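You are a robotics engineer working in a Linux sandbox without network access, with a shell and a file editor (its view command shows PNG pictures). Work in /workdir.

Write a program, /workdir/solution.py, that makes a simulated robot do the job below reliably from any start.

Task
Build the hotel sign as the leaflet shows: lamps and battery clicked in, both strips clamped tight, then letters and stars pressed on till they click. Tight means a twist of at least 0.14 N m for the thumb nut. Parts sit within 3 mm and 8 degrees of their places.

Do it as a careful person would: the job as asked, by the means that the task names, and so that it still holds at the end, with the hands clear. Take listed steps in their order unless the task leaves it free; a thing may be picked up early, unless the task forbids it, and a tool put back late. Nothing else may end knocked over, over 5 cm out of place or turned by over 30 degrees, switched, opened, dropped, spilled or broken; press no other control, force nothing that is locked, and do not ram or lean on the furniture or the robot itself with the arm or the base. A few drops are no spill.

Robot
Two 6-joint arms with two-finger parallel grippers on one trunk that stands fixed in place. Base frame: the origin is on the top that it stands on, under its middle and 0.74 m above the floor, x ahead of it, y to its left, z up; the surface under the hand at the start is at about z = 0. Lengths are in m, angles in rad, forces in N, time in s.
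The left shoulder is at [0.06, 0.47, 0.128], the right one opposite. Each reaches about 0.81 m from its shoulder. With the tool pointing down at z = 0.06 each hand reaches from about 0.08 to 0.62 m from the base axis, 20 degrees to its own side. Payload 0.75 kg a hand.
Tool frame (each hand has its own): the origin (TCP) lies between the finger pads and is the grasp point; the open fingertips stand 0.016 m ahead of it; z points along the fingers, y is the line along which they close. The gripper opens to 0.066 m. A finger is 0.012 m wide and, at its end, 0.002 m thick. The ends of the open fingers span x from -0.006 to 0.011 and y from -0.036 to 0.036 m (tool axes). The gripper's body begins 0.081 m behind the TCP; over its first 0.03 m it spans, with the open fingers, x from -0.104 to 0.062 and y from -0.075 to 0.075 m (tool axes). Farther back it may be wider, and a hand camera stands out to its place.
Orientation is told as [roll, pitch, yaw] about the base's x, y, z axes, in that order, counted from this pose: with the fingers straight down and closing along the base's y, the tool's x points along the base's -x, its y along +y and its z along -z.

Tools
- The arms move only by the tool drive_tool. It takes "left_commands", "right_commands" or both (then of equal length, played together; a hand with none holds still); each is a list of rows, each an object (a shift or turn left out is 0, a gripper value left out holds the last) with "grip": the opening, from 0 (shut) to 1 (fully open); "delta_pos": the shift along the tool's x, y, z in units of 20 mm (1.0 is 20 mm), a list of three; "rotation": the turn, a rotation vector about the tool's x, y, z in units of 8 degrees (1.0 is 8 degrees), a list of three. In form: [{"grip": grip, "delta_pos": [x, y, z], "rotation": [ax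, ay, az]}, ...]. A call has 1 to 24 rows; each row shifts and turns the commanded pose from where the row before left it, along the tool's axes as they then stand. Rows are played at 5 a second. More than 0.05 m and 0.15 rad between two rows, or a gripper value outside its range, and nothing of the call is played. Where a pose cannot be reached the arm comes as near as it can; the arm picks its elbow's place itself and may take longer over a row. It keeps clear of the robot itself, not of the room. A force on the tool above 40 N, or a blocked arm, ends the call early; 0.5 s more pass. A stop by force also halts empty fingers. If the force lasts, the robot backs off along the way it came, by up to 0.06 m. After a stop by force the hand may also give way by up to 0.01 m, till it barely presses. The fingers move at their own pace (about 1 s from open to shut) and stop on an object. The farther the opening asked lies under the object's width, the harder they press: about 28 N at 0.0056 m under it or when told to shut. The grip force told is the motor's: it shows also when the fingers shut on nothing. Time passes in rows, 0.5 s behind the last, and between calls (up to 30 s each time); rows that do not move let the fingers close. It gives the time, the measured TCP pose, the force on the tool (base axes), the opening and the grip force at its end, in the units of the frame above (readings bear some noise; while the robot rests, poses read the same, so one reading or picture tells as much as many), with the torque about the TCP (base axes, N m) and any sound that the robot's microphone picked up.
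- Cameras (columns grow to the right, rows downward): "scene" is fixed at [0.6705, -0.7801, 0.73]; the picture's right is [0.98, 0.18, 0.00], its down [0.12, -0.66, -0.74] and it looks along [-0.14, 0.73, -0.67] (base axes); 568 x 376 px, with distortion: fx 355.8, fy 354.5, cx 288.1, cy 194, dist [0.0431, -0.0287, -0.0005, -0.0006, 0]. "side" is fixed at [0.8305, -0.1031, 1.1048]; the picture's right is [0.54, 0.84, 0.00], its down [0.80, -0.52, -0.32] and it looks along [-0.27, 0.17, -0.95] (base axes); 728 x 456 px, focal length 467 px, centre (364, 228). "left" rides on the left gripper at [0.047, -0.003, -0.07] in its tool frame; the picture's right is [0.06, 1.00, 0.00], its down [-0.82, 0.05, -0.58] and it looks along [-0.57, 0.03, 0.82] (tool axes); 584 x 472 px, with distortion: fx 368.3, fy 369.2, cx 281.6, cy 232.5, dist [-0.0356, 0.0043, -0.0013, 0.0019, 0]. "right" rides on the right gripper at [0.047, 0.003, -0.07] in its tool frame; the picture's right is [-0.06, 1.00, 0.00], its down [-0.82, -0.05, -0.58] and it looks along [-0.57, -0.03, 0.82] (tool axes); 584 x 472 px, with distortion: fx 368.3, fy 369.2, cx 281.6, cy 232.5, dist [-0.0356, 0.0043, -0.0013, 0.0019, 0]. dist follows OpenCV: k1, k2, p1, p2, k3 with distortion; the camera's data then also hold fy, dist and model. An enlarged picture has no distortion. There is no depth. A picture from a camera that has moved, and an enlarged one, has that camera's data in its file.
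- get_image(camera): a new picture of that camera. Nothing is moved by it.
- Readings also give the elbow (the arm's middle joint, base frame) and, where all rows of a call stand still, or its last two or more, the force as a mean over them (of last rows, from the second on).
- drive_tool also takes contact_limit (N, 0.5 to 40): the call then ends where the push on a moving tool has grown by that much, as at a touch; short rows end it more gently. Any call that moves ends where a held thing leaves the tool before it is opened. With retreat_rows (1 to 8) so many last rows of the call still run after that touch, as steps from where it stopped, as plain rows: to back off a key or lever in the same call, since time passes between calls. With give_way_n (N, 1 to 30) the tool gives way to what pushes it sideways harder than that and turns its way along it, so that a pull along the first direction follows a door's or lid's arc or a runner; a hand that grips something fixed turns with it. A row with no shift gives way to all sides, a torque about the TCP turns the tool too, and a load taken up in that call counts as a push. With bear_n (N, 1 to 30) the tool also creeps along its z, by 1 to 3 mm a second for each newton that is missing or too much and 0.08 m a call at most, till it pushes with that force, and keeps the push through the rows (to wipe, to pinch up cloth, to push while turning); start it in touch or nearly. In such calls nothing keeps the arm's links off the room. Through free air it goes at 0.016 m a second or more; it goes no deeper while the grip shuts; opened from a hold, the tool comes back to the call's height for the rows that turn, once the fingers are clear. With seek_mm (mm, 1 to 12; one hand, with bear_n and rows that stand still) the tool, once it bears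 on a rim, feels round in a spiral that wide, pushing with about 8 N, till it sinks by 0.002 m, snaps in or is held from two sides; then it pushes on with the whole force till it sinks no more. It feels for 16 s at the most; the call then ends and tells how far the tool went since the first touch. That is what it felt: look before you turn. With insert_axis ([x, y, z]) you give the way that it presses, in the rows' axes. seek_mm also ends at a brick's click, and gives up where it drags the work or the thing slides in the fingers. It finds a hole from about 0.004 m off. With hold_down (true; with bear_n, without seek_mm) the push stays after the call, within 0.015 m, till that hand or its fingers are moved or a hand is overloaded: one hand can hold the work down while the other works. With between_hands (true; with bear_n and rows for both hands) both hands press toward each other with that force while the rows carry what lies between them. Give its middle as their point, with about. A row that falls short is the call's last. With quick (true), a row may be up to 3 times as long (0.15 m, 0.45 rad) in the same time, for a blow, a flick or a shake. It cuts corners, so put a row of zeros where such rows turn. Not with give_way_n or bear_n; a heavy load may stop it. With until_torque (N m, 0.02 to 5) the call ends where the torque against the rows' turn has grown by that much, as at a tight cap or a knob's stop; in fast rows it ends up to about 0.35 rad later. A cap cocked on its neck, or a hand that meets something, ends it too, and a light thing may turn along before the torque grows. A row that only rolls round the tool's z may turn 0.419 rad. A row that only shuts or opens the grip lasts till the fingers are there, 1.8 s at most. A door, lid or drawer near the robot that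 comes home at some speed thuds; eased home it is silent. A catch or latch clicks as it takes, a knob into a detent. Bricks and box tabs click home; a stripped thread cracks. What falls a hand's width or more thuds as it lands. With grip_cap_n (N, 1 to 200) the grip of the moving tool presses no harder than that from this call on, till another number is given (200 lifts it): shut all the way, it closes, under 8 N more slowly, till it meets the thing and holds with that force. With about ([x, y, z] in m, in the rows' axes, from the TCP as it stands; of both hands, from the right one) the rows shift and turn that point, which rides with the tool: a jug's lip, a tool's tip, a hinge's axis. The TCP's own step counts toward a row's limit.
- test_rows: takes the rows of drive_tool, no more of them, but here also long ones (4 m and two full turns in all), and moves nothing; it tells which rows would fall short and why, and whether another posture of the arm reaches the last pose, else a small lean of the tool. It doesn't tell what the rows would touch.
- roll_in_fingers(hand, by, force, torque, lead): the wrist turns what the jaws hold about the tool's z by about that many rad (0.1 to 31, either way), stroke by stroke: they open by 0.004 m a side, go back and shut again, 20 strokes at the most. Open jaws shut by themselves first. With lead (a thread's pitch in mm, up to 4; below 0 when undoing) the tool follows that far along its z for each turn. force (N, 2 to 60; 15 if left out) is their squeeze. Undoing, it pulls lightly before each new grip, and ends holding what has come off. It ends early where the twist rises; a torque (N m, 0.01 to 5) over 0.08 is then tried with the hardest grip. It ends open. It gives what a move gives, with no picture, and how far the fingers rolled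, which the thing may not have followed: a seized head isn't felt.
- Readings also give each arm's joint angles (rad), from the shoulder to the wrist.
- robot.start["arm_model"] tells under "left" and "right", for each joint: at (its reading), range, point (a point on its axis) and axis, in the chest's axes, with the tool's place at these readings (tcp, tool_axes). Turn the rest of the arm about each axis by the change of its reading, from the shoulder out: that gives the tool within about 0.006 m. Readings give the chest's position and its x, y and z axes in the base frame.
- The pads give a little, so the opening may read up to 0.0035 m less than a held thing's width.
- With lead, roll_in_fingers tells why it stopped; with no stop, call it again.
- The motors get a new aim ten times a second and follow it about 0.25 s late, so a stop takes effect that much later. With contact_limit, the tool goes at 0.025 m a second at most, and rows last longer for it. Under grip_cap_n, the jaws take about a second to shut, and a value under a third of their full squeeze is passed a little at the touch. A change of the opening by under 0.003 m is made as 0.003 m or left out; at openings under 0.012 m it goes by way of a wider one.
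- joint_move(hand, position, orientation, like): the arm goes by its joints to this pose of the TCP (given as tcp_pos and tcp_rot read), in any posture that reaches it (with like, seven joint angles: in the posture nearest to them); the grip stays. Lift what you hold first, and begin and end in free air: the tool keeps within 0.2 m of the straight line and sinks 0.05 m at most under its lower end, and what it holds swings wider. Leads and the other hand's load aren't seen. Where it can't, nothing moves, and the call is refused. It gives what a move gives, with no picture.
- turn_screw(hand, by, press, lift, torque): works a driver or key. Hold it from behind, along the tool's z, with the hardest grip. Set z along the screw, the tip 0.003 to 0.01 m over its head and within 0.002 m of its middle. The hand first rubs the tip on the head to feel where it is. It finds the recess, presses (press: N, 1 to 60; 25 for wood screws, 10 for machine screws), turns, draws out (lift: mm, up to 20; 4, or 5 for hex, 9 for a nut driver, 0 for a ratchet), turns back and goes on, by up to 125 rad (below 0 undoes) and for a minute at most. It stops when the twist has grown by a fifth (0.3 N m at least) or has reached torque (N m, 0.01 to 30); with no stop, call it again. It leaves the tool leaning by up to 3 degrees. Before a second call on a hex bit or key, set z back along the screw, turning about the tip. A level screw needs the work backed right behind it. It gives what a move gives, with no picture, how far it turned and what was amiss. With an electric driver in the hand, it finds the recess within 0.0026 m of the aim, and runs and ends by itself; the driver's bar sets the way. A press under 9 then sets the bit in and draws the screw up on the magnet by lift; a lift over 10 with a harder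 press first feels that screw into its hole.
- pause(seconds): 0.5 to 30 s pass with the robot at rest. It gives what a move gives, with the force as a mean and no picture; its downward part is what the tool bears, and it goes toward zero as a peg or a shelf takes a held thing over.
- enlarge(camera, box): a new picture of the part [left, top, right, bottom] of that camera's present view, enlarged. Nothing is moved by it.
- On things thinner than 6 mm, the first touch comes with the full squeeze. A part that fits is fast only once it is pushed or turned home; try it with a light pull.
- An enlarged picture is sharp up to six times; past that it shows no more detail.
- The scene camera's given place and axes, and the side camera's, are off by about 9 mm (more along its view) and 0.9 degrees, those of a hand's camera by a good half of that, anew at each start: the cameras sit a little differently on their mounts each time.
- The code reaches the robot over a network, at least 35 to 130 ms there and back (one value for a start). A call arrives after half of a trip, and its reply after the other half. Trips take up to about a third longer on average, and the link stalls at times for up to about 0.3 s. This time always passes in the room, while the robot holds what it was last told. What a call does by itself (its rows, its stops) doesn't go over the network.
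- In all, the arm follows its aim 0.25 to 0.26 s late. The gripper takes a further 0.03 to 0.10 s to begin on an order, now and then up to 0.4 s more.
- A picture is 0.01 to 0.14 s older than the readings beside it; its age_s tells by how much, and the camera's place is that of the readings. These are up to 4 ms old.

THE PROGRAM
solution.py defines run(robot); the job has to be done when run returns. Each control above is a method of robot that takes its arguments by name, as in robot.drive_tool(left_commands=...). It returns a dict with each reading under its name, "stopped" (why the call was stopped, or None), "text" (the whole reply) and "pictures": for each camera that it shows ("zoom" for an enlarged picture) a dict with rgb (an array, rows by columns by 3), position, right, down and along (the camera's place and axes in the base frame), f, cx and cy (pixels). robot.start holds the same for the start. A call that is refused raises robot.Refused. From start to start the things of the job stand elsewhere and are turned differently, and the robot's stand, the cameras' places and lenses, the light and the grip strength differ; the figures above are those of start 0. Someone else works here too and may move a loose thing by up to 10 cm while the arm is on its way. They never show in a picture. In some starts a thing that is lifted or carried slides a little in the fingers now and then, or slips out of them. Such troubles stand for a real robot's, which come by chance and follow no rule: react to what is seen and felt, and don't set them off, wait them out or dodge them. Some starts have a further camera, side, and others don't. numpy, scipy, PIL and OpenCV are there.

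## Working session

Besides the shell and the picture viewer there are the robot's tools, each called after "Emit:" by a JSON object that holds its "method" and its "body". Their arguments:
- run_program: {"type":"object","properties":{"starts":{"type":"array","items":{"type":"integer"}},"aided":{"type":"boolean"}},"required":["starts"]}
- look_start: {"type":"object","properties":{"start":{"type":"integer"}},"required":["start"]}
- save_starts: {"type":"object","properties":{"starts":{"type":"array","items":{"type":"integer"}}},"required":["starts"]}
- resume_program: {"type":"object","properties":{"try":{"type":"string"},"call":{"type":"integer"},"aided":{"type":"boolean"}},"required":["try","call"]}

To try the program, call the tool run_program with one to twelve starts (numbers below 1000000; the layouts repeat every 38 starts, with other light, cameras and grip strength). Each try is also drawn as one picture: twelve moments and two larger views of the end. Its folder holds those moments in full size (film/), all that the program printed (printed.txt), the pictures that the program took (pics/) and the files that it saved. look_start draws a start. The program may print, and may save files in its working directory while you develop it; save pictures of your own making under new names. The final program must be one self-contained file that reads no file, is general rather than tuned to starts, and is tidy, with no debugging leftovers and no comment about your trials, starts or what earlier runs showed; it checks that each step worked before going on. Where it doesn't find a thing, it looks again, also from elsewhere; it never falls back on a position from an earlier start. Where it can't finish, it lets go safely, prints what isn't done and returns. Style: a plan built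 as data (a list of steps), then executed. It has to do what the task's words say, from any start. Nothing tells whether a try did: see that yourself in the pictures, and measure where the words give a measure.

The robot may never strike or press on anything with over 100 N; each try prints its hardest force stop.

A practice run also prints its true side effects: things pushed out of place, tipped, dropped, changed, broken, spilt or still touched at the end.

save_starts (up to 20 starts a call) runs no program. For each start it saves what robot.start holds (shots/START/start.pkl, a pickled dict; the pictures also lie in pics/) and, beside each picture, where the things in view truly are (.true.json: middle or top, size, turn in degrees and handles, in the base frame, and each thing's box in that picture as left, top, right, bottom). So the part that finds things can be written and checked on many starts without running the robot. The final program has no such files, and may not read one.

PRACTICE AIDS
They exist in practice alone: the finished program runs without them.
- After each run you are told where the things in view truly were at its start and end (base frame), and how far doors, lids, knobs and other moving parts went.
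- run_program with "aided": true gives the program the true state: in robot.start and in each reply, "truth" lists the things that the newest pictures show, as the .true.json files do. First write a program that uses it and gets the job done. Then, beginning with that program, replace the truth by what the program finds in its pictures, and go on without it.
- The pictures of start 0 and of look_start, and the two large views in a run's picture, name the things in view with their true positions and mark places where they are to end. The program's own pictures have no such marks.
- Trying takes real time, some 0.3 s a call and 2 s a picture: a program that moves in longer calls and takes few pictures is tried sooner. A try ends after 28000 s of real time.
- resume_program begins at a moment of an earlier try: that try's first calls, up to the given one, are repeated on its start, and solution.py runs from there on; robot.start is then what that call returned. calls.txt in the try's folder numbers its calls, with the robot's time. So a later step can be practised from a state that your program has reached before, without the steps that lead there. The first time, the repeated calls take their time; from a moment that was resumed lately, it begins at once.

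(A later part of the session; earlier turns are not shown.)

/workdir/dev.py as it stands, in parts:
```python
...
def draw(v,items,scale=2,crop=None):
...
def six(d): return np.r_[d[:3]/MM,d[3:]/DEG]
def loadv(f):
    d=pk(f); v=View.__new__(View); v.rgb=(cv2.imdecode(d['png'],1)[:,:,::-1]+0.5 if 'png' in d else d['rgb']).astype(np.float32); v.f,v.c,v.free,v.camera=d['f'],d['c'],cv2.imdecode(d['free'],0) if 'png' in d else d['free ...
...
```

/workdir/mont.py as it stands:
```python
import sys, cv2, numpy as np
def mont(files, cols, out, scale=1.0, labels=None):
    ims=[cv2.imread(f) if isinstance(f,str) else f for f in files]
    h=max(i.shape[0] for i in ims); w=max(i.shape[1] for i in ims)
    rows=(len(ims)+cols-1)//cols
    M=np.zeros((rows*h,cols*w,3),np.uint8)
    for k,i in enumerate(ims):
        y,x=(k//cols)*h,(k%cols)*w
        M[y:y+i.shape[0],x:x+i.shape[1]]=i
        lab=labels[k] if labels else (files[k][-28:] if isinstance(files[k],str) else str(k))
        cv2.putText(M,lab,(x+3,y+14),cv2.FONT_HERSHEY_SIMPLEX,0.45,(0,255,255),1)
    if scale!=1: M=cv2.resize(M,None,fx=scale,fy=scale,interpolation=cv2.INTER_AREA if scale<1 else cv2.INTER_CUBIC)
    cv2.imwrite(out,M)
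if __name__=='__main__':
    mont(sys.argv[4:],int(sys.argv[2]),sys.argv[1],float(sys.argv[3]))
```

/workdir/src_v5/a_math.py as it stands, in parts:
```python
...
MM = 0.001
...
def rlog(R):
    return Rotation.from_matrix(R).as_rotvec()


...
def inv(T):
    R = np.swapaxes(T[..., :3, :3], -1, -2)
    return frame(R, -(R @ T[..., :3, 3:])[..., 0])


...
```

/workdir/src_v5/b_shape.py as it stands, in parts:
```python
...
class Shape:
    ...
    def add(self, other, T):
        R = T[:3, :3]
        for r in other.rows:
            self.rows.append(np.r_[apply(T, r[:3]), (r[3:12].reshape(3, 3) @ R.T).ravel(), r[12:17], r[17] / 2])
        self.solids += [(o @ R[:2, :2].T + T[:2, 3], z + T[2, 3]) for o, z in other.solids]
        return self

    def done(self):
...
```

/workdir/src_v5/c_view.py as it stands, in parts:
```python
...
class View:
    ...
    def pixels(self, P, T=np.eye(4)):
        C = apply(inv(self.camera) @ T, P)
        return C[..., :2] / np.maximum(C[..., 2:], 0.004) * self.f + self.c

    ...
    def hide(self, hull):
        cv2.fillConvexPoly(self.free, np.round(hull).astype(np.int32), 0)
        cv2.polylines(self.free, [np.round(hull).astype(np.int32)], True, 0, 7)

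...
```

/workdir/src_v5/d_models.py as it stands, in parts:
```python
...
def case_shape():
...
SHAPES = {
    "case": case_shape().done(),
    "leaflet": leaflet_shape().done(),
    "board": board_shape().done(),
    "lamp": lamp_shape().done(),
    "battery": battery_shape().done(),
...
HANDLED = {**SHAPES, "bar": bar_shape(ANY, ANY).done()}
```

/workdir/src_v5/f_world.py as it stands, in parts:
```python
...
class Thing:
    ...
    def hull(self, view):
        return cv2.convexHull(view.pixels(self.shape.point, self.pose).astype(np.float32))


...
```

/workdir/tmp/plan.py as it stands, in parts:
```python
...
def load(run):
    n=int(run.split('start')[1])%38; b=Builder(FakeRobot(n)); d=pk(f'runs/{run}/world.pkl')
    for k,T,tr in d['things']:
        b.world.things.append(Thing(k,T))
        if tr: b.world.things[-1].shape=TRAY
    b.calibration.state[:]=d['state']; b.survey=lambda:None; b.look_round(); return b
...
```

```bash
cd /workdir && sed -n 166,230p runs/024_start5/log.txt | grep -v " jump \| grip " | cut -c1-150 | sed 's/ case .*v/ v/; s/ lag.*F / F /; s/Mz.*//'
```

```text
STEP 3 click in a lamp call 173 t 196.6 cpu 40 MB 240
  route lamp [429 361   7 135   0] ('left', 'lean', -33, 'open', 33, 'tip', [-2, 0, 7], 'elbow 2.11')
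  thing 0.99 [427.4 361.6   8.  135.5   0.1] change [ 2.   0.6  1.1 -0.1  0.   0. ] v041
     l glide #177 t 201.8 tip [428.3 362.   46.5] dq [ -47  144   16 -145 -149  136] F [1.5 0.6 4.2] 
  thing 0.95 [426.7 362.    8.4 135.5   0.1] change [ 0.8  0.2  0.4  0.1 -0.2  0. ] v042
     l glide #180 t 204.1 tip [428.6 361.4  17.4] dq [  -2   75   23 -129  -61  148] F [2.6 1.  4. ] 
     l glide #182 t 206.4 tip [417.2 372.9  81. ] dq [  38 -201  -32  258  175 -262] F [ 0.6 -1.  -4.8] 
  load 0.82 K [ 9.7 -0.1 21.7] v043
  onward 2.1 ([528, -23, 7, 140, 0], 'SEAT', 'lean', -33, 'elbow 0.66') tip [-1.4 -0.1  8.3] firm [0.]
  sight 0.69 rel [26.8 -0.3 78.7 -0.2  0.6 -0.4] K [ 9.7 -0.1 21.8] v044
     l glide #186 t 210.7 tip [526.7 -22.5  34.9] dq [   5  183 -152   -6   -7    1] F [-12.2  13.3  -1.6] 
  sight 0.60 rel [ 2.9  1.1 19.2 -0.4 -0.8 -0. ] K [ 9.7 -0.1 21.8] v045
     l glide #188 t 211.7 tip [528.6 -23.1  24.4] dq [  2  11  16  -1 -34   2] F [ 2.  -2.2  3. ] 
  sight 0.59 rel [ 1.2  1.3  9.1 -0.3 -0.3 -0.1] K [ 9.9 -0.1 21.6] v046
     l inch #190 t 213.0 tip [529.3 -23.   20. ] dq [  0   2  12   5 -16   0] F [ 7.  -9.4  6.5] 
  sight 0.61 rel [ 1.7  0.5  6.  -0.6 -0.3 -0.1] K [10.1 -0.1 21.2] v047
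     l inch #192 t 214.2 tip [529.2 -24.4  27.3] dq [ -2  -2 -18   0  21   0] F [-9.2 10.8 -2.4] 
  sight 0.60 rel [ 1.4  0.4 11.5 -0.6 -0.6  0.2] K [10.2 -0.1 21. ] v048
     l inch #194 t 215.5 tip [531.9 -25.8  28.4] dq [  0   0   0   7 -16   2] F [ 5.  -5.6  1. ] 
  sight 0.61 rel [-1.2 -0.1 12.9 -0.9  0.2 -0. ] K [10.3 -0.2 20.8] v049
     l inch #196 t 216.9 tip [530.7 -24.3  25.8] dq [ 0  0  4  0  4 -2] F [-1.1  4.  -0.6] 
  sight 0.63 rel [ 0.7 -0.1 11.5 -0.8 -0.4 -0. ] K [10.4 -0.3 20.7] v050
     l inch #198 t 218.2 tip [532.1 -25.2  22.3] dq [  0  -4  28   7 -42  -9] F [ 8.8 -9.1  6.4] 
  sight 0.57 rel [-1.1  0.3  7.8 -0.7 -0.2  0. ] K [10.6 -0.3 20.4] v051
  WEAK PRESS
     l bear #200 t 220.3 tip [532.5 -25.7  22.7] dq [ 0 -1  3  1 -6  0] F [ 5.1 -4.9 12.2] 
     l bear #201 t 221.9 tip [532.6 -25.5  22.6] dq [ 2  0  0 -8  0  4] F [ 3.5 -3.7 18.6] 
     l bear #202 t 223.8 tip [531.7 -24.9  22. ] dq [-2  0  0  7  6 -4] F [ 4.8 -4.7  5. ] 
  sight 0.60 rel [-0.3  0.2  7.9 -0.6 -0.4  0.1] K [10.7 -0.4 20.3] v052
  sight 0.58 rel [-0.2  0.2  7.9 -0.6 -0.5  0.2] K [10.7 -0.4 20.2] v053
     l inch #205 t 225.4 tip [529.8 -23.3  24.6] dq [  0  -2 -10  -5  29   2] F [-6.7  7.2 -1.3] 
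  sight 0.62 rel [ 3.5  0.1  9.1 -0.6 -1.3  0.2] K [10.7 -0.4 20.2] v054
     l inch #207 t 226.6 tip [532.7 -25.7  27.6] dq [  0   0  -5   5 -15   0] F [-7.5  8.7 -1.6] 
  sight 0.62 rel [-0.4  0.3 13.1 -0.6 -0.1 -0. ] K [10.7 -0.4 20.2] v055
     l inch #209 t 227.9 tip [533.6 -26.8  22.6] dq [  0  -4  33   5 -49   0] F [ 9.8 -8.3  7.3] 
  sight 0.56 rel [-1.6  0.5  7.9 -0.7 -0.4 -0.4] K [10.9 -0.5 20.1] v056
     l inch #211 t 229.1 tip [530.9 -23.7  24.1] dq [ -1  -1 -14   0  42   0] F [-8.   9.3 -2.1] 
  sight 0.61 rel [ 3.  -0.4 10.  -0.9 -1.7 -0.1] K [10.9 -0.4 19.9] v057
     l inch #213 t 230.4 tip [534.  -27.1  27.8] dq [  0   0  -2   2 -21  -3] F [ 3.  -2.7  0.6] 
  sight 0.61 rel [-1.   0.5 12.9 -0.7 -0.7 -0.2] K [10.9 -0.5 19.9] v058
     l inch #215 t 231.7 tip [533.7 -25.5  26.7] dq [ 0  0  0  5  7 -9] F [-5.8  5.4 -2. ] 
  sight 0.58 rel [ 0.1 -0.5 12.2 -0.7 -1.   0.3] K [10.9 -0.5 19.9] v059
     l inch #217 t 232.9 tip [535.1 -26.9  23.4] dq [  0  -4  28   7 -46  -9] F [ 8.7 -9.1  6.8] 
  sight 0.60 rel [-1.5 -0.2  7.8 -0.4 -0.4  0.1] K [11.  -0.5 19.8] v060
     l inch #219 t 234.2 tip [532.4 -24.1  21. ] dq [ 0  0 -4 -4 26  2] F [-2.9  3.3 -3.9] 
  sight 0.61 rel [ 3.  -0.5  7.9 -0.4 -1.7  0.2] K [11.1 -0.5 19.8] v061
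     l inch #221 t 235.5 tip [534.1 -28.6  30.3] dq [  0  -2 -17 -12   0  12] F [-2.3  3.1  0.5] 
  sight 0.58 rel [-0.9  1.7 14.8 -0.1 -0.7 -0.3] K [11.  -0.5 19.8] v062
     l inch #223 t 236.8 tip [536.7 -26.6  28.3] dq [  0   2   2  23  -6 -19] F [ 5.5 -5.   2.1] 
  sight 0.63 rel [-1.9 -1.4 15.  -0.8 -0.3  0.3] K [11.1 -0.4 19.7] v063
     l inch #225 t 238.0 tip [535.1 -27.4  26.9] dq [  0   0   7 -11  -6   9] F [ 4.4 -4.1  1.3] 
  sight 0.60 rel [-0.7  0.4 12.  -0.3 -0.6 -0.1] K [11.  -0.5 19.8] v064
     l inch #227 t 239.3 tip [533.7 -25.5  24.8] dq [ 0  0  1  0 11  0] F [-1.   1.6 -0.2] 
  sight 0.59 rel [ 1.3  0.  10.6 -0.3 -1.2 -0. ] K [11.1 -0.6 19.8] v065
     l inch #229 t 240.6 tip [533.9 -25.9  25.2] dq [ 0  0  0  0 -2  0] F [ 4.3 -5.2  1.5] 
  sight 0.59 rel [ 1.1  0.1 10.6 -0.2 -1.1 -0.1] K [11.1 -0.6 19.8] v066
     l inch #231 t 241.8 tip [535.  -27.1  22.6] dq [  0  -7  32   7 -49  -6] F [ 7.5 -8.7  6.5] 
  sight 0.57 rel [-1.   0.4  7.8 -0.1 -0.3 -0.3] K [11.1 -0.6 19.7] v067
     l bear #233 t 243.9 tip [534.2 -28.2  22.6] dq [-2 -2  5  2 -7 -1] F [ 5.4 -5.7 12.4] 
     l bear #234 t 245.4 tip [535.  -27.4  22.5] dq [ 2  0  0 -2  0 -2] F [-0.8  1.7 17.2] 
```

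```bash
cd /workdir && cat > tmp/t4.py <<'E'
from dev import *
import glob
ims=[]
for n in (43,46,67):
    v,P=loadv(glob.glob(f'runs/024_start5/v{n:03d}_*.pkl')[0])
    ims.append(draw(v,[(HANDLED['lamp'],P[0])],4,(298,200,55)))
    print((inv(v.camera)@P[0])[:3,3]*1000, six(np.r_[0,0,0,rlog((inv(v.camera)@P[0])[:3,:3])]))
ims2=[draw(loadv(glob.glob(f'runs/024_start5/v{n:03d}_*.pkl')[0])[0],[],4,(298,200,55)) for n in (43,46,67)]
cv2.imwrite('tmp/o.png',np.vstack([np.hstack(ims),np.hstack(ims2)]))
E
PYTHONPATH=$PYTHONPATH:. python3 tmp/t4.py
```

```text
[  4.87 -21.8  103.06] [  0.     0.     0.   -88.25  81.98  57.46]
[  4.87 -21.86 102.82] [  0.     0.     0.   -88.19  82.22  57.69]
[  4.49 -21.81 100.56] [  0.     0.     0.   -84.69  79.56  59.54]
```

View /workdir/tmp/o.png

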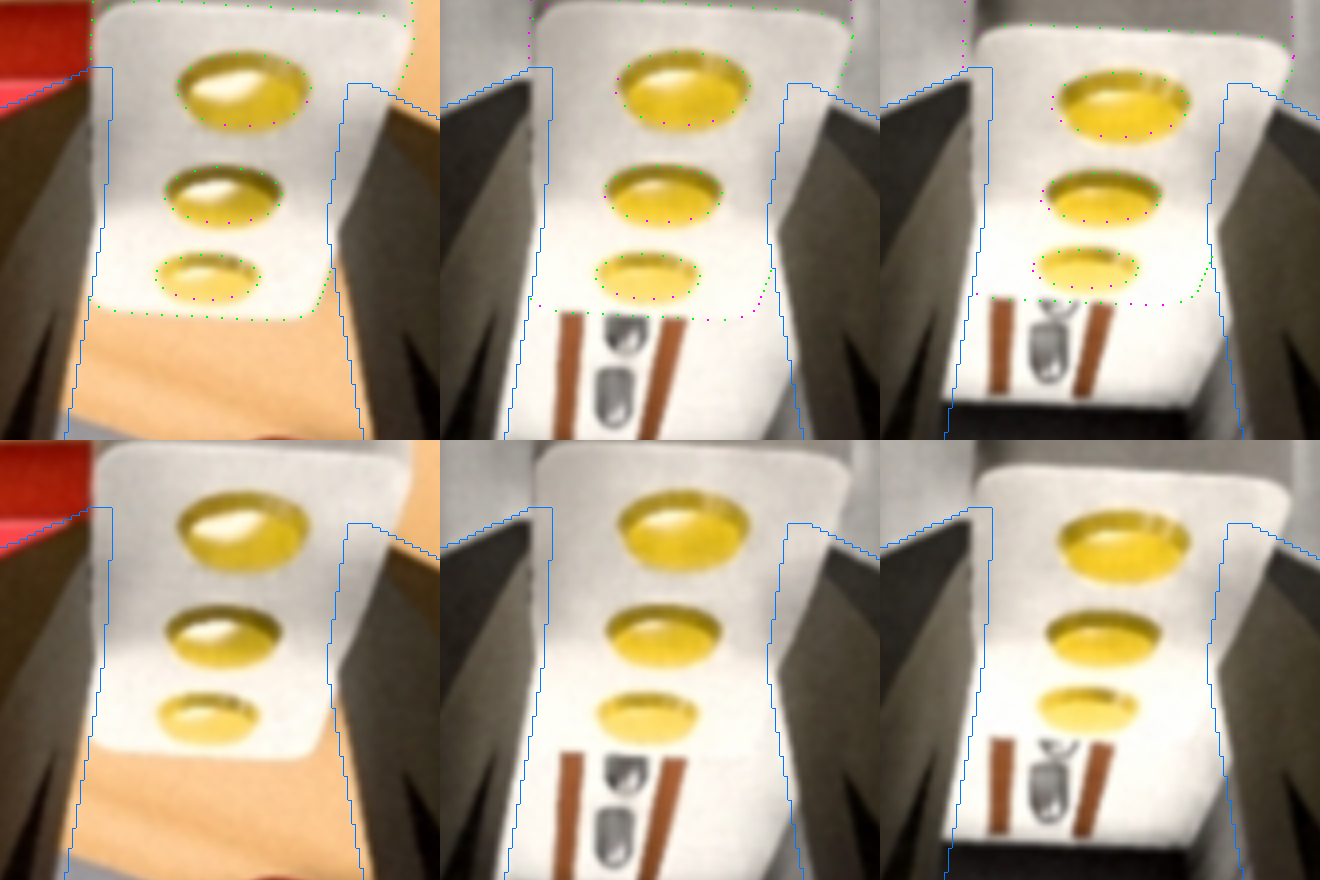

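```bash
cd /workdir && cat > tmp/t4.py <<'E'
from dev import *
import glob
ims=[]
cs=SHAPES['case']
for n in (127,128,129):
    v,P=loadv(glob.glob(f'runs/024_start5/v{n:03d}_*.pkl')[0])
    c=v.pixels(np.array([-18,35,9])*MM,P[1])
    ims.append(draw(v,[(cs,P[1])],6,(c[0],c[1],36)))
v,P=loadv(glob.glob(f'runs/024_start5/v139_*.pkl')[0])
big=draw(v,[(cs,P[1])],2)
top=np.hstack(ims); big=cv2.copyMakeBorder(big[:700],0,0,0,top.shape[1]-big.shape[1],0)
cv2.imwrite('tmp/o.png',np.vstack([top,big]))
E
PYTHONPATH=$PYTHONPATH:. python3 tmp/t4.py
```

```text
(no output)
```

View /workdir/tmp/o.png

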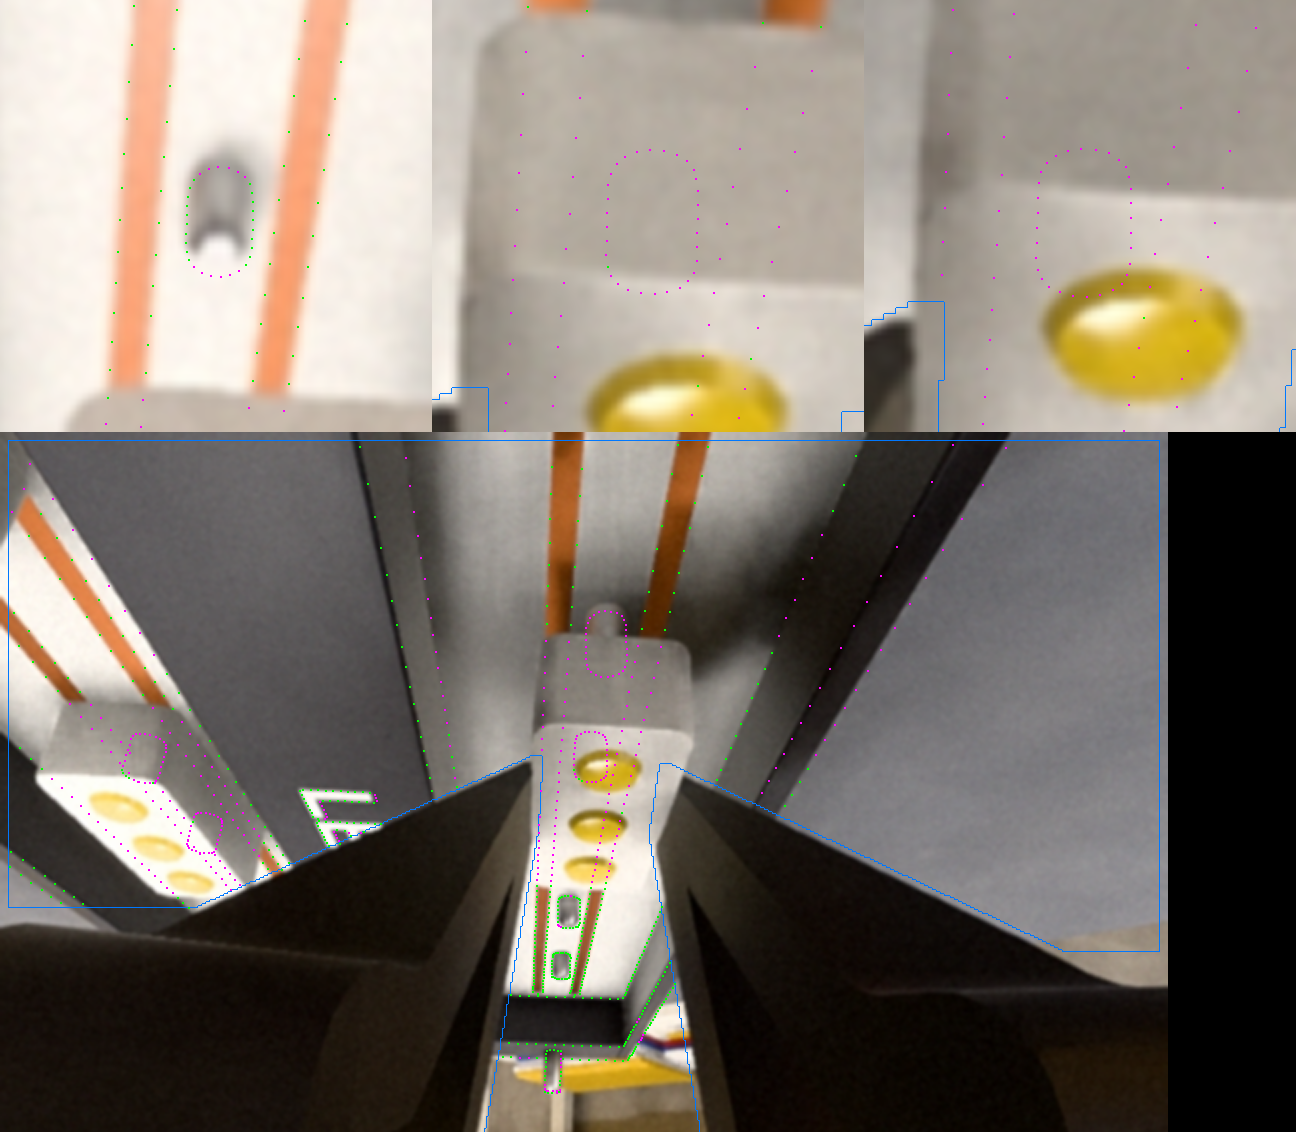

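```bash
cd /workdir && awk '/^STEP 10/{f=1} f' runs/024_start27/log.txt | grep -n "STEP\|TROUBLE\|route\|DRAG\|onward\|WEAK\|laid\|  load" | cut -c1-170 | sed 's/ case 0.*v/ v/; s/ cpu.*//'
```

```text
1:STEP 10 lay on a clamp bar call 403 t 461.2
2:  route bar [ 460 -178   17   90    1] None
3:!!! TROUBLE in pick no way is seen to bring the bar to its place v114
11:  DRAG [464   1   0 -85   0] ('->', [500, 35, 0, -76, 0], 'right', [94, -36, 24], 'lean', 15, 4)
24:  DRAG [500  34   0 -76   0] None
25:  route bar [ 430 -223   14   89    6] ('right', 'lean', 20, 'open', 35, 'tip', [0, 1, 3], 'elbow 1.06')
35:  load 0.84 K [ 2.6  0.  20. ] v121
36:  onward inf False tip [-0.1  0.2  4.7] firm [0.]
37:!!! TROUBLE in fetch the bar lies badly in the fingers v122
38:  onward 1.6 ([413, -32, 0, 0, 0], 'REST', 'lean', 16, 'elbow 1.07') tip [-0.1  0.2  4.7] firm [0.]
51:  route bar [ 461 -176   16   91    2] None
52:!!! TROUBLE in pick no way is seen to bring the bar to its place v125
59:  DRAG [502  31   0 -76   0] ('->', [603, 57, 0, -76, 0], 'left', [2, -36, 25], 'lean', 33, 7)
74:  DRAG [605  55   0 -77   0] ('->', [550, -8, 0, -48, 0], 'left', [-94, -36, 24], 'lean', -22, 9)
88:  DRAG [552  -1   0 -46   0] None
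89:  route bar [415 -33   2   0   3] ('right', 'lean', -38, 'open', 35, 'tip', [0, 2, 4], 'elbow 1.30')
99:  load 0.89 K [ 6.3  0.  19.4] v134
100:  onward 2.5 ([461, 94, 27, -46, 0], 'SEAT', 'lean', -36, 'elbow 0.63') tip [ 0.  -0.4  4.5] firm [0.]
119:  laid rel [ 0.4 -0.5  0.1  0.3  0.3 -0.2] v142
121:STEP 11 lay on a clamp bar call 517 t 599.4
122:  route bar [ 463 -175   18   90    1] ('right', 'lean', 38, 'open', 35, 'tip', [0, -2, 2], 'elbow 1.67')
133:  load 0.79 K [ 0.8  0.1 15.6] v146
134:  onward 1.3 ([640, -98, 27, 133, 0], 'SEAT', 'lean', 37, 'elbow 0.72') tip [ 0.1 -2.5  2. ] firm [0.]
153:  laid rel [ 0.1 -0.5 -0.2 -0.7 -0.5  0.1] v153
155:STEP 12 put on a thumb nut call 547 t 635.9
156:  route nut [ 654 -228    5   48    1] ('right', 'lean', 37, 'open', 37, 'tip', [2, 0, 6], 'elbow 1.00')
165:  load 0.87 K [-1.1  0.1 19.2] v157
166:  onward 1.8 ([461, 92, 35, 73, 0], 'SEAT', 'lean', 37, 'elbow 0.65') tip [1.8 0.  6. ] firm [0.]
182:  laid rel [ 0.1  0.3  4.6  0.6 -1.  -0.1] v164
184:STEP 13 tighten that nut call 572 t 659.0
185:!!! TROUBLE in tighten no hand can turn the nut where it is v166
191:  DRAG [552  -3   0 -47   0] ('->', [547, 54, 0, -52, 0], 'left', [-94, 35, 24], 'lean', -22, 4)
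205:  DRAG [542  50   0 -53   0] None
256:STEP 14 put on a thumb nut call 643 t 772.9
257:  route nut [ 656 -176    6   12    1] ('right', 'lean', 36, 'open', 37, 'tip', [2, 0, 6], 'elbow 0.92')
267:  load 0.89 K [-1.1  0.  18.8] v186
268:  onward 2.4 ([617, -55, 35, 66, 0], 'SEAT', 'lean', 37, 'elbow 0.48') tip [2.  0.1 5.8] firm [0.]
289:  laid rel [ 0.2 -0.2  3.4 -0.7 -0.8  0. ] v195
291:STEP 15 tighten that nut call 674 t 810.4
292:!!! TROUBLE in tighten no hand can turn the nut where it is v197
300:  DRAG [541  50   0 -54   0] ('->', [596, 55, 0, -73, 0], 'left', [-94, 35, 24], 'lean', 22, 6)
316:  DRAG [596  53   0 -73   0] ('->', [481, 19, 0, -73, 0], 'left', [2, -36, 25], 'lean', -37, 8)
330:  DRAG [481  19   0 -72   0] ('->', [444, 2, 0, -84, 0], 'right', [95, -36, 23], 'lean', 8, 4)
344:  DRAG [449  -1   0 -87   0] None
392:STEP 16 set the case within reach call 778 t 977.0
393:  DRAG [448  -1   0 -87   0] ('->', [454, 56, 0, -91, 0], 'right', [95, -36, 23], 'lean', 8, 4)
407:  DRAG [455  54   0 -92   0] ('->', [445, 57, 0, -89, 0], 'left', [-95, -36, 22], 'lean', 0, 1)
420:  DRAG [447  57   0 -88   0] ('->', [438, 60, 0, -85, 0], 'left', [-95, 35, 22], 'lean', 0, 1)
434:  DRAG [440  59   0 -85   0] ('->', [451, 53, 0, -87, 0], 'left', [-95, -36, 22], 'lean', 0, 1)
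447:  DRAG [450  53   0 -87   0] ('->', [437, 59, 0, -86, 0], 'left', [-45, -36, 22], 'lean', 0, 1)
460:  DRAG [438  59   0 -85   0] ('->', [447, 49, 0, -86, 0], 'left', [-95, -36, 22], 'lean', 0, 1)
473:  DRAG [448  50   0 -86   0] ('->', [465, 58, 0, -92, 0], 'left', [-95, -36, 22], 'lean', 0, 2)
488:  DRAG [461  56   0 -92   0] ('->', [441, 60, 0, -86, 0], 'left', [-95, -36, 22], 'lean', 0, 2)
501:STEP 17 press on the H call 900 t 1127.2
502:  route H [603 352   4  38   1] ('left', 'lean', -9, 'open', 49, 'tip', [0, 0, 6], 'elbow 0.91')
513:  load 0.71 K [ 6.3  0.2 23.8] v235
514:  onward 0.4 ([401, 149, 27, -85, 0], 'SEAT', 'lean', -8, 'elbow 1.20') tip [-0.1 -1.2  8.5] firm [0.3]
532:  laid rel [ 0.2 -0.3 -0.2 -0.8  0.5  0.2] v242
534:  laid rel [ 0.2 -0.  -0.1 -0.2  0.   0. ] v243
543:STEP 18 press on the O call 938 t 1168.2
544:  route O [671 277   5   7   0] ('left', 'lean', 22, 'open', 55, 'tip', [1, 0, 6], 'elbow 0.68')
554:  load 0.75 K [ 4.   0.2 19.3] v247
555:  onward 0.6 ([404, 104, 27, -85, 0], 'SEAT', 'lean', 22, 'elbow 1.48') tip [-1.4  0.2  3.6] firm [0.1]
578:STEP 19 press on the T call 969 t 1208.7
579:  route T [642 423   4  91   1] ('left', 'lean', -9, 'open', 25, 'tip', [0, 0, 6], 'elbow 0.75')
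589:  load 0.87 K [ 4.   0.1 18.3] v257
590:  onward 2.6 ([450, 393, 6, 20, 0], 'REST', 'lean', -8, 'elbow 1.72') tip [-0.1  0.3  2.8] firm [0.2]
596:  route T [449 393   6  20   0] ('left', 'lean', 8, 'open', 55, 'tip', [0, 0, 6], 'elbow 1.78')
606:  load 0.79 K [ 3.4  0.  21.1] v260
607:  onward 0.1 ([409, 58, 27, -84, 0], 'SEAT', 'lean', 9, 'elbow 1.07') tip [-0.3 -0.   5.6] firm [0.]
620:  WEAK PRESS
625:  laid rel [-0.1  0.2 -1.5  0.8 -1.2  0.3] v268
627:  laid rel [-0.3  0.8 -1.1  2.  -1.  -0.5] v269
635:STEP 20 press on the E call 1019 t 1263.8
636:  route E [538 314   5  -8   0] ('left', 'lean', 15, 'open', 55, 'tip', [-9, 0, 6], 'elbow 1.49')
640:  route E [530 320   2  -8   0] ('left', 'lean', 15, 'open', 55, 'tip', [-9, 0, 6], 'elbow 1.54')
649:  load 0.69 K [13.6  0.2 22.5] v274
650:  onward 0.3 ([410, 17, 27, -85, 0], 'SEAT', 'lean', 15, 'elbow 1.05') tip [-11.1   0.1   4.3] firm [0.]
672:STEP 21 press on the L call 1051 t 1307.5
673:  route L [670 351   5 179   1] ('left', 'lean', 23, 'open', 55, 'tip', [-12, 0, 6], 'elbow 0.82')
683:  load 0.82 K [-10.1   0.1  16.1] v284
684:  onward 4.3 ([450, 380, 6, 80, 0], 'REST', 'lean', 26, 'elbow 1.68') tip [-12.4   0.1   6.7] firm [0.]
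690:  route L [449 380   6  80   0] ('left', 'lean', 28, 'open', 55, 'tip', [-9, 0, 7], 'elbow 1.58')
694:  route L [449 384  -3  80   3] ('left', 'lean', 28, 'open', 62, 'tip', [-9, 0, 9], 'elbow 1.59')
702:  load 0.86 K [ 8.2  0.9 28.1] v288
703:  onward 1.5 ([415, -30, 27, -85, 0], 'SEAT', 'lean', 26, 'elbow 0.99') tip [-9.2  0.7  9.6] firm [0.3]
723:STEP 22 press on the star call 1095 t 1362.8
724:  route star [469 274   2  17   3] ('left', 'lean', 5, 'open', 47, 'tip', [1, -3, 5], 'elbow 1.36')
728:  route star [458 275  -2  18   1] ('left', 'lean', 7, 'open', 47, 'tip', [1, -3, 5], 'elbow 1.41')
737:  load 0.93 K [ 4.7  3.  20.3] v299
738:  onward 2.6 ([525, 293, 6, 20, 0], 'REST', 'lean', 7, 'elbow 1.10') tip [ 3.1 -1.3  4.6] firm [inf]
744:  route star [525 292   6  20   0] ('left', 'lean', 8, 'open', 47, 'tip', [1, -3, 5], 'elbow 1.09')
754:  load 0.91 K [ 3.2  3.  20.2] v302
755:  onward 0.2 ([470, 129, 27, 59, 0], 'SEAT', 'lean', 8, 'elbow 1.04') tip [ 2.  -2.4  4.7] firm [0.]
762:!!! TROUBLE in sight the case can't be made out v306
764:  onward 1.6 ([488, 318, 6, 0, 0], 'REST', 'lean', 8, 'elbow 1.27') tip [ 2.  -2.3  4.1] firm [0.]
775:  route star [526 404   3  65   2] ('left', 'lean', 7, 'open', 47, 'tip', [-2, -2, 5], 'elbow 1.16')
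784:!!! TROUBLE in see_load the star has slipped out of the fingers v311
792:  route star [472 469   1   2  16] ('left', 'lean', 8, 'open', 47, 'tip', [3, 1, 5], 'elbow 1.55')
803:  load 0.86 K [ 3.6  2.9 21.6] v316
804:  onward 0.2 ([472, 126, 27, -156, 0], 'SEAT', 'lean', -7, 'elbow 1.03') tip [ 3.3 -0.1  5.9] firm [0.]
815:  WEAK PRESS
821:  laid rel [-1.3  1.6 -3.   1.9 -0.2 -0.4] v323
823:  laid rel [-1.2  1.4 -2.6  1.5 -0.1 -0.4] v324
830:STEP 23 press on the star call 1187 t 1459.6
831:  route star [537 403   6  47   0] ('left', 'lean', 22, 'open', 47, 'tip', [-2, 2, 6], 'elbow 0.94')
835:  route star [540 406  -5  47   6] None
836:!!! TROUBLE in pick no way is seen to bring the star to its place v327
841:  DRAG [445  62   0 -84   0] ('->', [436, 65, 0, -81, 0], 'left', [-95, 35, 22], 'lean', 0, 1)
853:  DRAG [436  64   0 -81   0] None
854:  route star [495 313   3   1   1] ('left', 'lean', 14, 'open', 47, 'tip', [-2, -2, 6], 'elbow 1.06')
863:  load 0.79 K [ 1.4  2.7 18.8] v334
864:  onward 0.5 ([471, 69, 27, 135, 0], 'SEAT', 'lean', 16, 'elbow 0.94') tip [-2.9 -1.4  3.8] firm [0.]
888:STEP 24 press on the star call 1238 t 1528.8
889:  route star [540 404   3  46   1] ('left', 'lean', 37, 'open', 47, 'tip', [0, -4, 7], 'elbow 1.16')
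899:  load 0.76 K [-3.5  2.6 20.9] v346
900:  onward 5.1 ([550, 368, 3, 60, 0], 'REST', 'lean', 38, 'elbow 1.29') tip [-0.3 -3.9  8.8] firm [inf]
906:  route star [549 368   3  60   0] ('left', 'lean', 37, 'open', 47, 'tip', [0, -4, 7], 'elbow 1.30')
916:  load 0.82 K [-1.5  2.4 19.8] v349
917:  onward 5.1 ([550, 368, 3, 60, 0], 'REST', 'lean', 39, 'elbow 1.32') tip [ 0.5 -3.   6.7] firm [0.]
923:  route star [550 368   3  60   0] ('left', 'lean', 37, 'open', 47, 'tip', [0, -4, 7], 'elbow 1.30')
933:  load 0.84 K [-0.8  2.4 19.6] v352
934:  onward 5.1 ([550, 368, 3, 40, 0], 'REST', 'lean', 39, 'elbow 1.04') tip [ 0.8 -2.7  6.1] firm [0.]
940:  route star [549 368   3  40   0] ('left', 'lean', 37, 'open', 47, 'tip', [0, -4, 7], 'elbow 1.04')
950:  load 0.63 K [ 6.8 -2.  26.9] v355
951:  onward 5.2 ([550, 368, 3, 40, 0], 'REST', 'lean', 41, 'elbow 1.11') tip [5.6 8.  6.9] firm [inf]
957:!!! TROUBLE in fetch the star doesn't get into a hand that reaches its place v356
963:  DRAG [435  64   0 -81   0] ('->', [453, 59, 0, -88, 0], 'left', [-95, 35, 22], 'lean', 0, 2)
975:  DRAG [452  60   0 -87   0] None
976:  route star [553 368   6  36   0] ('left', 'lean', -33, 'open', 47, 'tip', [0, -4, 7], 'elbow 1.69')
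985:  load 0.87 K [ 7.5  2.5 19.1] v363
986:  onward 2.5 ([489, 2, 27, -15, 0], 'SEAT', 'lean', -33, 'elbow 1.02') tip [-0.8 -2.6  5. ] firm [0.]
1004:!!! TROUBLE in sight the case can't be made out v370
1006:  onward inf False tip [-3.3 -0.6 -0.5] firm [inf]
1016:  route star [483  13  28  59   0] ('right', 'lean', 22, 'open', 47, 'tip', [-1, -3, 6], 'elbow 0.61')
1020:  route star [483  11  34  59  13] ('right', 'lean', 28, 'open', 47, 'tip', [4, -1, 7], 'elbow 0.65')
1030:  load 0.83 K [-2.6 -2.6 20.4] v376
1031:  onward 1.3 ([490, 1, 27, 56, 0], 'SEAT', 'lean', 41, 'elbow 0.92') tip [ 2.9 -1.2  8.1] firm [0.]
1044:  WEAK PRESS
1050:  laid rel [ 1.1  1.1  0.5  0.8 -1.9 -0. ] v384
1052:  laid rel [ 1.   1.2  0.3  1.3 -1.7  0.3] v385
1060:STEP 25 take the hands away call 1390 t 1704.6
```

```bash
cd /workdir && python3 - <<'E'
import json,glob
d=json.load(open(glob.glob('shots/27/pics/*side*.true.json')[0] if glob.glob('shots/27/pics/*side*.true.json') else glob.glob('shots/27/pics/*scene*.true.json')[0]))
d=d if isinstance(d,list) else d.get('things',d)
for t in d:
    if any(k in t['name'] for k in ('star','letter','nut')): print({k:v for k,v in t.items() if k!='box'})
E
ls runs/024_start27/v30[2-6]*jpg runs/024_start27/v3[67]*jpg; python3 mont.py tmp/o.png 3 0.75 runs/024_start27/v305*.jpg runs/024_start27/v304*.jpg runs/024_start27/v369*.jpg runs/024_start27/v368*.jpg runs/024_start27/v323*.jpg runs/024_start27/v326*.jpg;  awk '/^STEP 10/{f=1} f' runs/024_start27/log.txt | sed -n '756,763p;987,1005p' | cut -c1-170
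```

```text
{'name': 'letter strip', 'centre': [0.53, -0.293, 0.022], 'size': [0.282, 0.05, 0.012], 'yaw': 180.0, 'tilt': 0, 'foot_top_z': [0.016, 0.028]}
{'name': 'star strip', 'centre': [0.53, -0.375, 0.022], 'size': [0.282, 0.05, 0.012], 'yaw': 180.0, 'tilt': 0, 'foot_top_z': [0.016, 0.028]}
{'name': 'thumb nut', 'centre': [0.65, -0.23, 0.013], 'size': [0.022, 0.021, 0.014], 'yaw': 90.0, 'tilt': 0, 'foot_top_z': [0.006, 0.02]}
{'name': 'thumb nut', 'centre': [0.65, -0.178, 0.013], 'size': [0.022, 0.021, 0.014], 'yaw': 90.0, 'tilt': 0, 'foot_top_z': [0.006, 0.02]}
{'name': 'h-shaped letter', 'centre': [0.603, 0.355, 0.013], 'size': [0.034, 0.04, 0.014], 'yaw': 38.0, 'tilt': 0, 'foot_top_z': [0.006, 0.02]}
{'name': 'o-shaped letter', 'centre': [0.67, 0.28, 0.013], 'size': [0.034, 0.04, 0.014], 'yaw': 7.0, 'tilt': 0, 'foot_top_z': [0.006, 0.02]}
{'name': 't-shaped letter', 'centre': [0.642, 0.425, 0.013], 'size': [0.034, 0.04, 0.014], 'yaw': 90.0, 'tilt': 0, 'foot_top_z': [0.006, 0.02]}
{'name': 'e-shaped letter', 'centre': [0.538, 0.317, 0.013], 'size': [0.034, 0.04, 0.014], 'yaw': -8.0, 'tilt': 0, 'foot_top_z': [0.006, 0.02]}
runs/024_start27/v302_load.jpg
runs/024_start27/v303_sight.jpg
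runs/024_start27/v304_sight.jpg
runs/024_start27/v305_case.jpg
runs/024_start27/v306_trouble.jpg
runs/024_start27/v360_case.jpg
runs/024_start27/v361_thing.jpg
runs/024_start27/v362_thing.jpg
runs/024_start27/v363_load.jpg
runs/024_start27/v364_sight.jpg
runs/024_start27/v365_sight.jpg
runs/024_start27/v366_sight.jpg
runs/024_start27/v367_sight.jpg
runs/024_start27/v368_sight.jpg
runs/024_start27/v369_case.jpg
runs/024_start27/v370_trouble.jpg
runs/024_start27/v371_case.jpg
runs/024_start27/v372_survey.jpg
runs/024_start27/v373_thing.jpg
runs/024_start27/v374_thing.jpg
runs/024_start27/v375_thing.jpg
runs/024_start27/v376_load.jpg
runs/024_start27/v377_sight.jpg
runs/024_start27/v378_sight.jpg
runs/024_start27/v379_sight.jpg
     l jump #1123 t 1390.1 tip [470.5 137.9  93.3] dq [ -361   -20   -48    68   -49 -1166] lag [ -3 -45 -16   2   2  -6] F [ 4.3 -3.2 -2.6] Mz -0.03 w 30.8 31.5  
  sight 0.75 rel [ 6.7  6.4 60.2  1.  -2.1 -1.1] K [ 3.3  2.9 19.7] case 0.05 [440.3  64.4   0.8 -83.5   1.6] v303
     l glide #1125 t 1394.6 tip [471.3 129.7  56.7] dq [  -2   32   62  -35 -112   -1] lag [-1 -8  3 -5 -8  5] F [ 1.9 -1.9  4.3] Mz -0.04 w 30.8 32.1  
  sight 0.82 rel [-1.4  1.9 27.6 -0.2  0.2  0.3] K [ 3.4  2.9 19.7] case 0.55 [441.4  64.5   0.1 -83.7   1.2] v304
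     l glide #1127 t 1395.9 tip [472.9 130.   43.2] dq [  2  19  14   0 -28  14] lag [ 1 -3 -3  3 -2  0] F [0.7 0.3 2.4] Mz -0.01 w 30.8 32.2  
   case 0.48 None err [-0.  -0.4  1.2  0.1  0.6  0.3] v305
!!! TROUBLE in sight the case can't be made out v306
     l glide #1129 t 1397.6 tip [472.2 130.9  73.5] dq [  0 -31 -49   5  79 -11] lag [  2 -43 -20   0  12  -4] F [ 0.3  0.2 -5. ] Mz 0.06 w 30.8 32.2  
     l jump #1326 t 1628.9 tip [472.8  22.4 112.6] dq [-516  339 -656 -428  277  686] lag [ -5  -5 -16   2   2   1] F [-8.1  8.2 -1.3] Mz -0.01 w 32.2 32.1  
  sight 0.91 rel [-20.7  15.4  80.   -1.1  -0.5   0.3] K [ 7.3  2.5 19.5] case 0.67 [451.7  61.    0.1 -87.6   0.1] v364
     l glide #1328 t 1630.9 tip [486.    2.6  53.3] dq [ -7 157 -84  11 -45  -5] lag [ -3  -3 -22   5  -2  -2] F [-7.7  9.   0.5] Mz -0.04 w 32.2 31.6  
  sight 0.89 rel [-1.7  1.3 20.5  0.7  0.3  0.2] K [ 7.3  2.6 19.7] case 0.61 [451.6  61.   -0.  -87.9   0.4] v365
     l glide #1330 t 1632.5 tip [485.9   1.7  39.4] dq [  1  16  18 -11 -35   8] lag [ 4 -7 -5 -9 -1 10] F [-3.1  2.2  2.2] Mz 0.02 w 32.0 32.8  
  sight 0.89 rel [-1.3  0.9  7.8 -0.   0.3 -0.1] K [ 7.3  2.6 19.7] case 0.55 [451.1  60.9  -0.  -87.5   0.1] v366
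     l inch #1332 t 1634.0 tip [486.3   0.1  42.1] dq [  0   2 -11  -5   9   0] lag [  0 -26 -11  -4   0  -2] F [-4.4  6.3 -1.8] Mz -0.02 w 32.0 31.5  
  sight 0.89 rel [-0.5 -0.2 10.4 -0.2  0.3  0. ] K [ 7.2  2.6 19.8] case 0.58 [451.2  60.4  -0.1 -87.6   0.1] v367
     l inch #1334 t 1635.7 tip [488.1  -0.8  38.5] dq [  0  -2  28   0 -51   2] lag [  0 -22   4  -4  -4   6] F [ 6.1 -6.3  4.3] Mz 0.01 w 32.0 32.3  
  sight 0.89 rel [ 0.9 -0.6  4.8 -1.1 -0.8  0. ] K [ 7.2  2.6 19.7] case 0.51 [450.6  60.9   0.3 -87.4   0.1] v368
     l bear #1336 t 1638.0 tip [487.8  -0.   35.8] dq [ 0  0  4  2 -3  0] lag [ 0 12  5  0  9  0] F [-1.7  1.7  9.7] Mz 0.04 w 32.0 31.9  
     l bear #1337 t 1639.8 tip [486.8   0.1  34.9] dq [-1  0  2  0  1  0] lag [ 1 36 19  0 14  2] F [ 2.1 -2.1 19.2] Mz -0.03 w 31.7 31.6  
     l bear #1338 t 1641.4 tip [485.6   2.   31. ] dq [ 0  0 12  3 -7  0] lag [ 1 51 21 -1 18  1] F [ 5.8 -5.4 26.4] Mz -0.11 w 31.3 31.5  
     l bear #1339 t 1643.0 tip [486.4   2.5  30.2] dq [  3  -4  15 -10 -22  10] lag [ 2 64 33  5 15 -4] F [ 5.8 -6.9 33.6] Mz -0.13 w 31.3 32.2  
     l bear #1340 t 1644.4 tip [486.7   2.3  30.4] dq [ 0  0  0  0 -2 -1] lag [ 3 75 31  3 15 -1] F [ 3.1 -3.7 35.8] Mz -0.06 w 31.3 32.1  
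     l bear #1341 t 1647.2 tip [485.9   2.3  30.1] dq [ 0  0  0 -4  3  3] lag [  0 -11  -6   5   5  -6] F [-3.1  3.   1.9] Mz 0.02 w 31.3 32.0  
   case 0.48 None err [ 0.  -0.2  0.8 -0.1 -0.5  1.3] v369
!!! TROUBLE in sight the case can't be made out v370
     l glide #1343 t 1648.9 tip [480.3  10.2  71. ] dq [  2 -80  -3   9  91  -7] lag [  1 -48  -2   1   3  -5] F [ 8.3 -9.6 -1.6] Mz 0.02 w 31.1 31.6  
```

View /workdir/tmp/o.png

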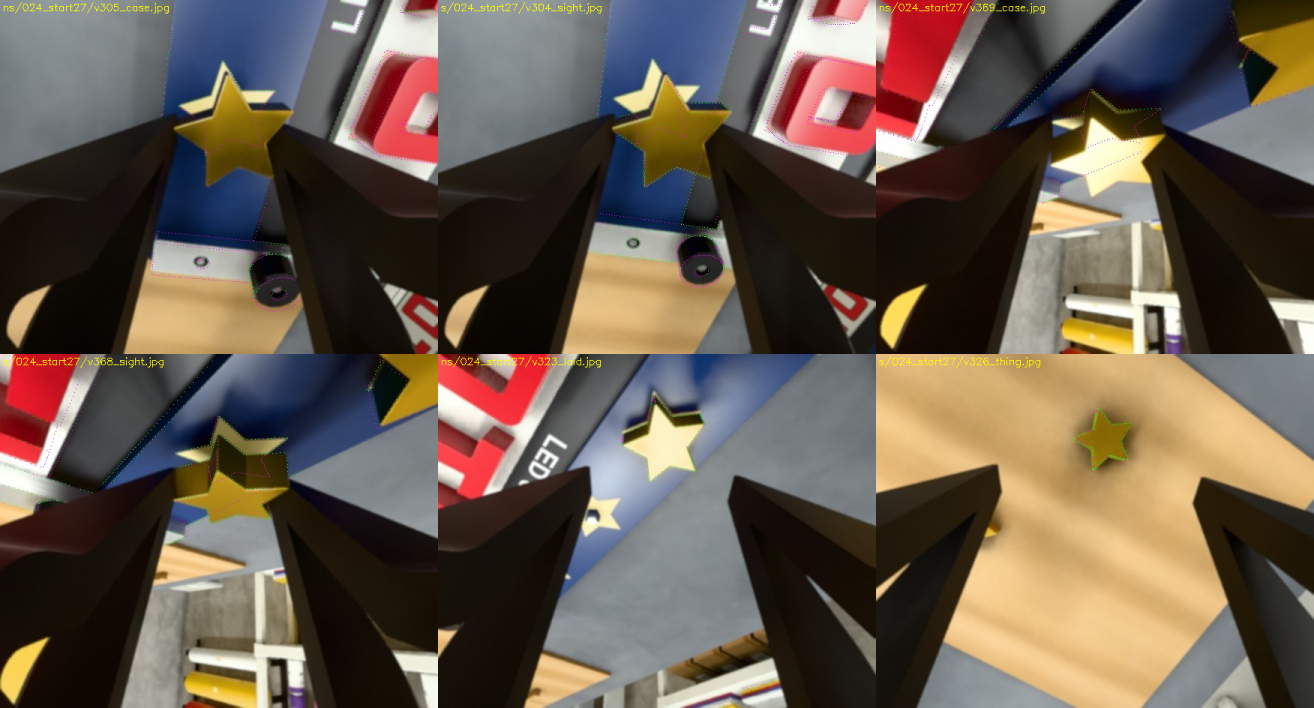

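```bash
cd /workdir && cat src/b_shape.py | sed -n '18,125p'; cat > tmp/t4.py <<'E'
from dev import *
import glob
def cshape(v):
    s=case_shape()
    for kk,seat in v.built: s.add(SHAPES[kk],seat)
    return s.done()
v,P=loadv(glob.glob(f'runs/024_start27/v304_*.pkl')[0])
v.hide(Thing('star',P[0]).hull(v))
cv2.imwrite('tmp/o.png',draw(v,[(cshape(v),P[1])],2.5)[:1050,450:])
E
PYTHONPATH=$PYTHONPATH:. python3 tmp/t4.py
```

```text
    if not radius:
        return corners
    inward = np.array([(-1, 1), (-1, -1), (1, -1), (1, 1)]) * radius
    angles = [np.linspace(k - 1, k, 4) * math.pi / 2 for k in range(4)]
    return np.vstack([c + i + radius * np.c_[np.cos(a), np.sin(a)]
                      for c, i, a in zip(corners, inward, angles)])


def ring(x, y, radius, n=12, inner=None, phase=math.pi / 2):
    a = phase + np.arange(n) * 2 * math.pi / n
    r = np.where(np.arange(n) % 2, inner or radius, radius)
    return np.c_[x + r * np.cos(a), y + r * np.sin(a)]


def disc(radius):
    return cv2.getStructuringElement(cv2.MORPH_ELLIPSE, (2 * radius + 1,) * 2)


class Shape:
    """The edges of a thing made of upright prisms and flat prints. It is drawn in mm,
    with outlines running counter-clockwise and holes clockwise."""

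    CELL = 0.5 * MM

    def __init__(self, step=1.5):
        self.step, self.rows, self.solids = step, [], []

    def edge(self, a, b, face, other, colour, crease=0.0, printed=False, weight=1.0, step=None):
        a, b = np.array(a, float), np.array(b, float)
        length = norm(b - a)
        n = max(1, round(length / (step or self.step)))
        for t in (np.arange(n) + 0.5) / n:
            self.rows.append(np.r_[(a + t * (b - a)) * MM, (b - a) / length, face, other, colour,
                                   crease, printed, weight])

    @staticmethod
    def sides(outline):
        for a, b in zip(outline, np.roll(outline, -1, 0)):
            yield a, b, unit(np.array([b[1] - a[1], a[0] - b[0], 0.0]))

    def mark(self, outline, z, colour, weight=1.0, step=None):
        for a, b, out in self.sides(np.array(outline, float)):
            self.edge((*a, z), (*b, z), UP, out, colour, printed=True, weight=weight, step=step)
        return self

    def prism(self, outline, z0, z1, colour, crease=0.5, foot=1.0, weight=1.0, step=None):
        outline = np.array(outline, float)
        sides = list(self.sides(outline))
        for (a, b, out), (_, c, nxt) in zip(sides, sides[1:] + sides[:1]):
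            self.edge((*a, z1), (*b, z1), UP, out, colour, crease, weight=weight, step=step)
            if foot:
                self.edge((*a, z0), (*b, z0), -UP, out, colour, weight=weight * foot, step=step)
            if np.cross(out, nxt)[2] > 0:
                sharp = 0.6 * crease * (out @ nxt < 0.5)
                self.edge((*b, z0), (*b, z1), out, nxt, colour, sharp, weight=weight, step=step)
        return self.solid(outline, z0 if self.is_hole(outline) else z1)

    @staticmethod
    def is_hole(outline):
        return cv2.contourArea(outline.astype(np.float32), oriented=True) < 0

    def solid(self, outline, z):
        self.solids.append((np.array(outline, float) * MM, z * MM))
        return self

    def add(self, other, T):
        R = T[:3, :3]
        for r in other.rows:
            self.rows.append(np.r_[apply(T, r[:3]), (r[3:12].reshape(3, 3) @ R.T).ravel(), r[12:17], r[17] / 2])
        self.solids += [(o @ R[:2, :2].T + T[:2, 3], z + T[2, 3]) for o, z in other.solids]
        return self

    def done(self):
        r = np.array(self.rows)
        self.point, self.along, self.face, self.other, self.colour = np.split(r[:, :15], 5, 1)
        self.crease, self.printed, self.weight = r[:, 15], r[:, 16] > 0, r[:, 17]
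        corners = np.vstack([o for o, _ in self.solids])
        self.low, self.high = corners.min(0), corners.max(0)
        self.top = max(z for _, z in self.solids)
        self.corner = self.low - 2 * self.CELL
        size = np.ceil((self.high - self.corner) / self.CELL).astype(int) + 3
        self.height = np.full(size[::-1], -1.0, np.float32)
        for outline, z in self.solids:
            cells = np.round((outline - self.corner) / self.CELL * 16).astype(np.int32)
            filled = cv2.fillPoly(self.height.copy(), [cells], float(z), shift=4)
            self.height = filled if self.is_hole(outline) else np.maximum(self.height, filled)
        self.height = cv2.erode(self.height, np.ones((3, 3)))
        return self

    def height_at(self, P):
        ij = np.round((P[..., :2] - self.corner) / self.CELL).astype(int)
        ij = np.clip(ij, 0, np.array(self.height.shape[::-1]) - 1)
        return self.height[ij[..., 1], ij[..., 0]]

    def seen_from(self, eye):
        """Indices, expected colour changes and weights of the edge points that an eye sees."""
        ray = unit(eye - self.point)
        a, b = (ray * self.face).sum(1), (ray * self.other).sum(1)
        outline = ((a > 0) != (b > 0)) | self.printed
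        weight = self.weight * np.where(outline, 1.0, self.crease * (a > 0.03) * (b > 0.03))
        weight[self.printed & (a < 0.1)] = 0
        index = np.flatnonzero(weight > 0)
        ray, start = ray[index], self.point[index] + 0.2 * MM * (self.face + self.other)[index]
        length = np.clip((self.top - start[:, 2]) / np.maximum(ray[:, 2], 0.2), 0, None)
        path = start[:, None] + ray[:, None] * (length[:, None] * np.linspace(0.03, 1, 24) ** 1.3)[..., None]
        index = index[(self.height_at(path) < path[..., 2] + 0.3 * MM).all(1) | (ray[:, 2] < 0)]
        return index, self.colour[index] * outline[index, None], weight[index]
```

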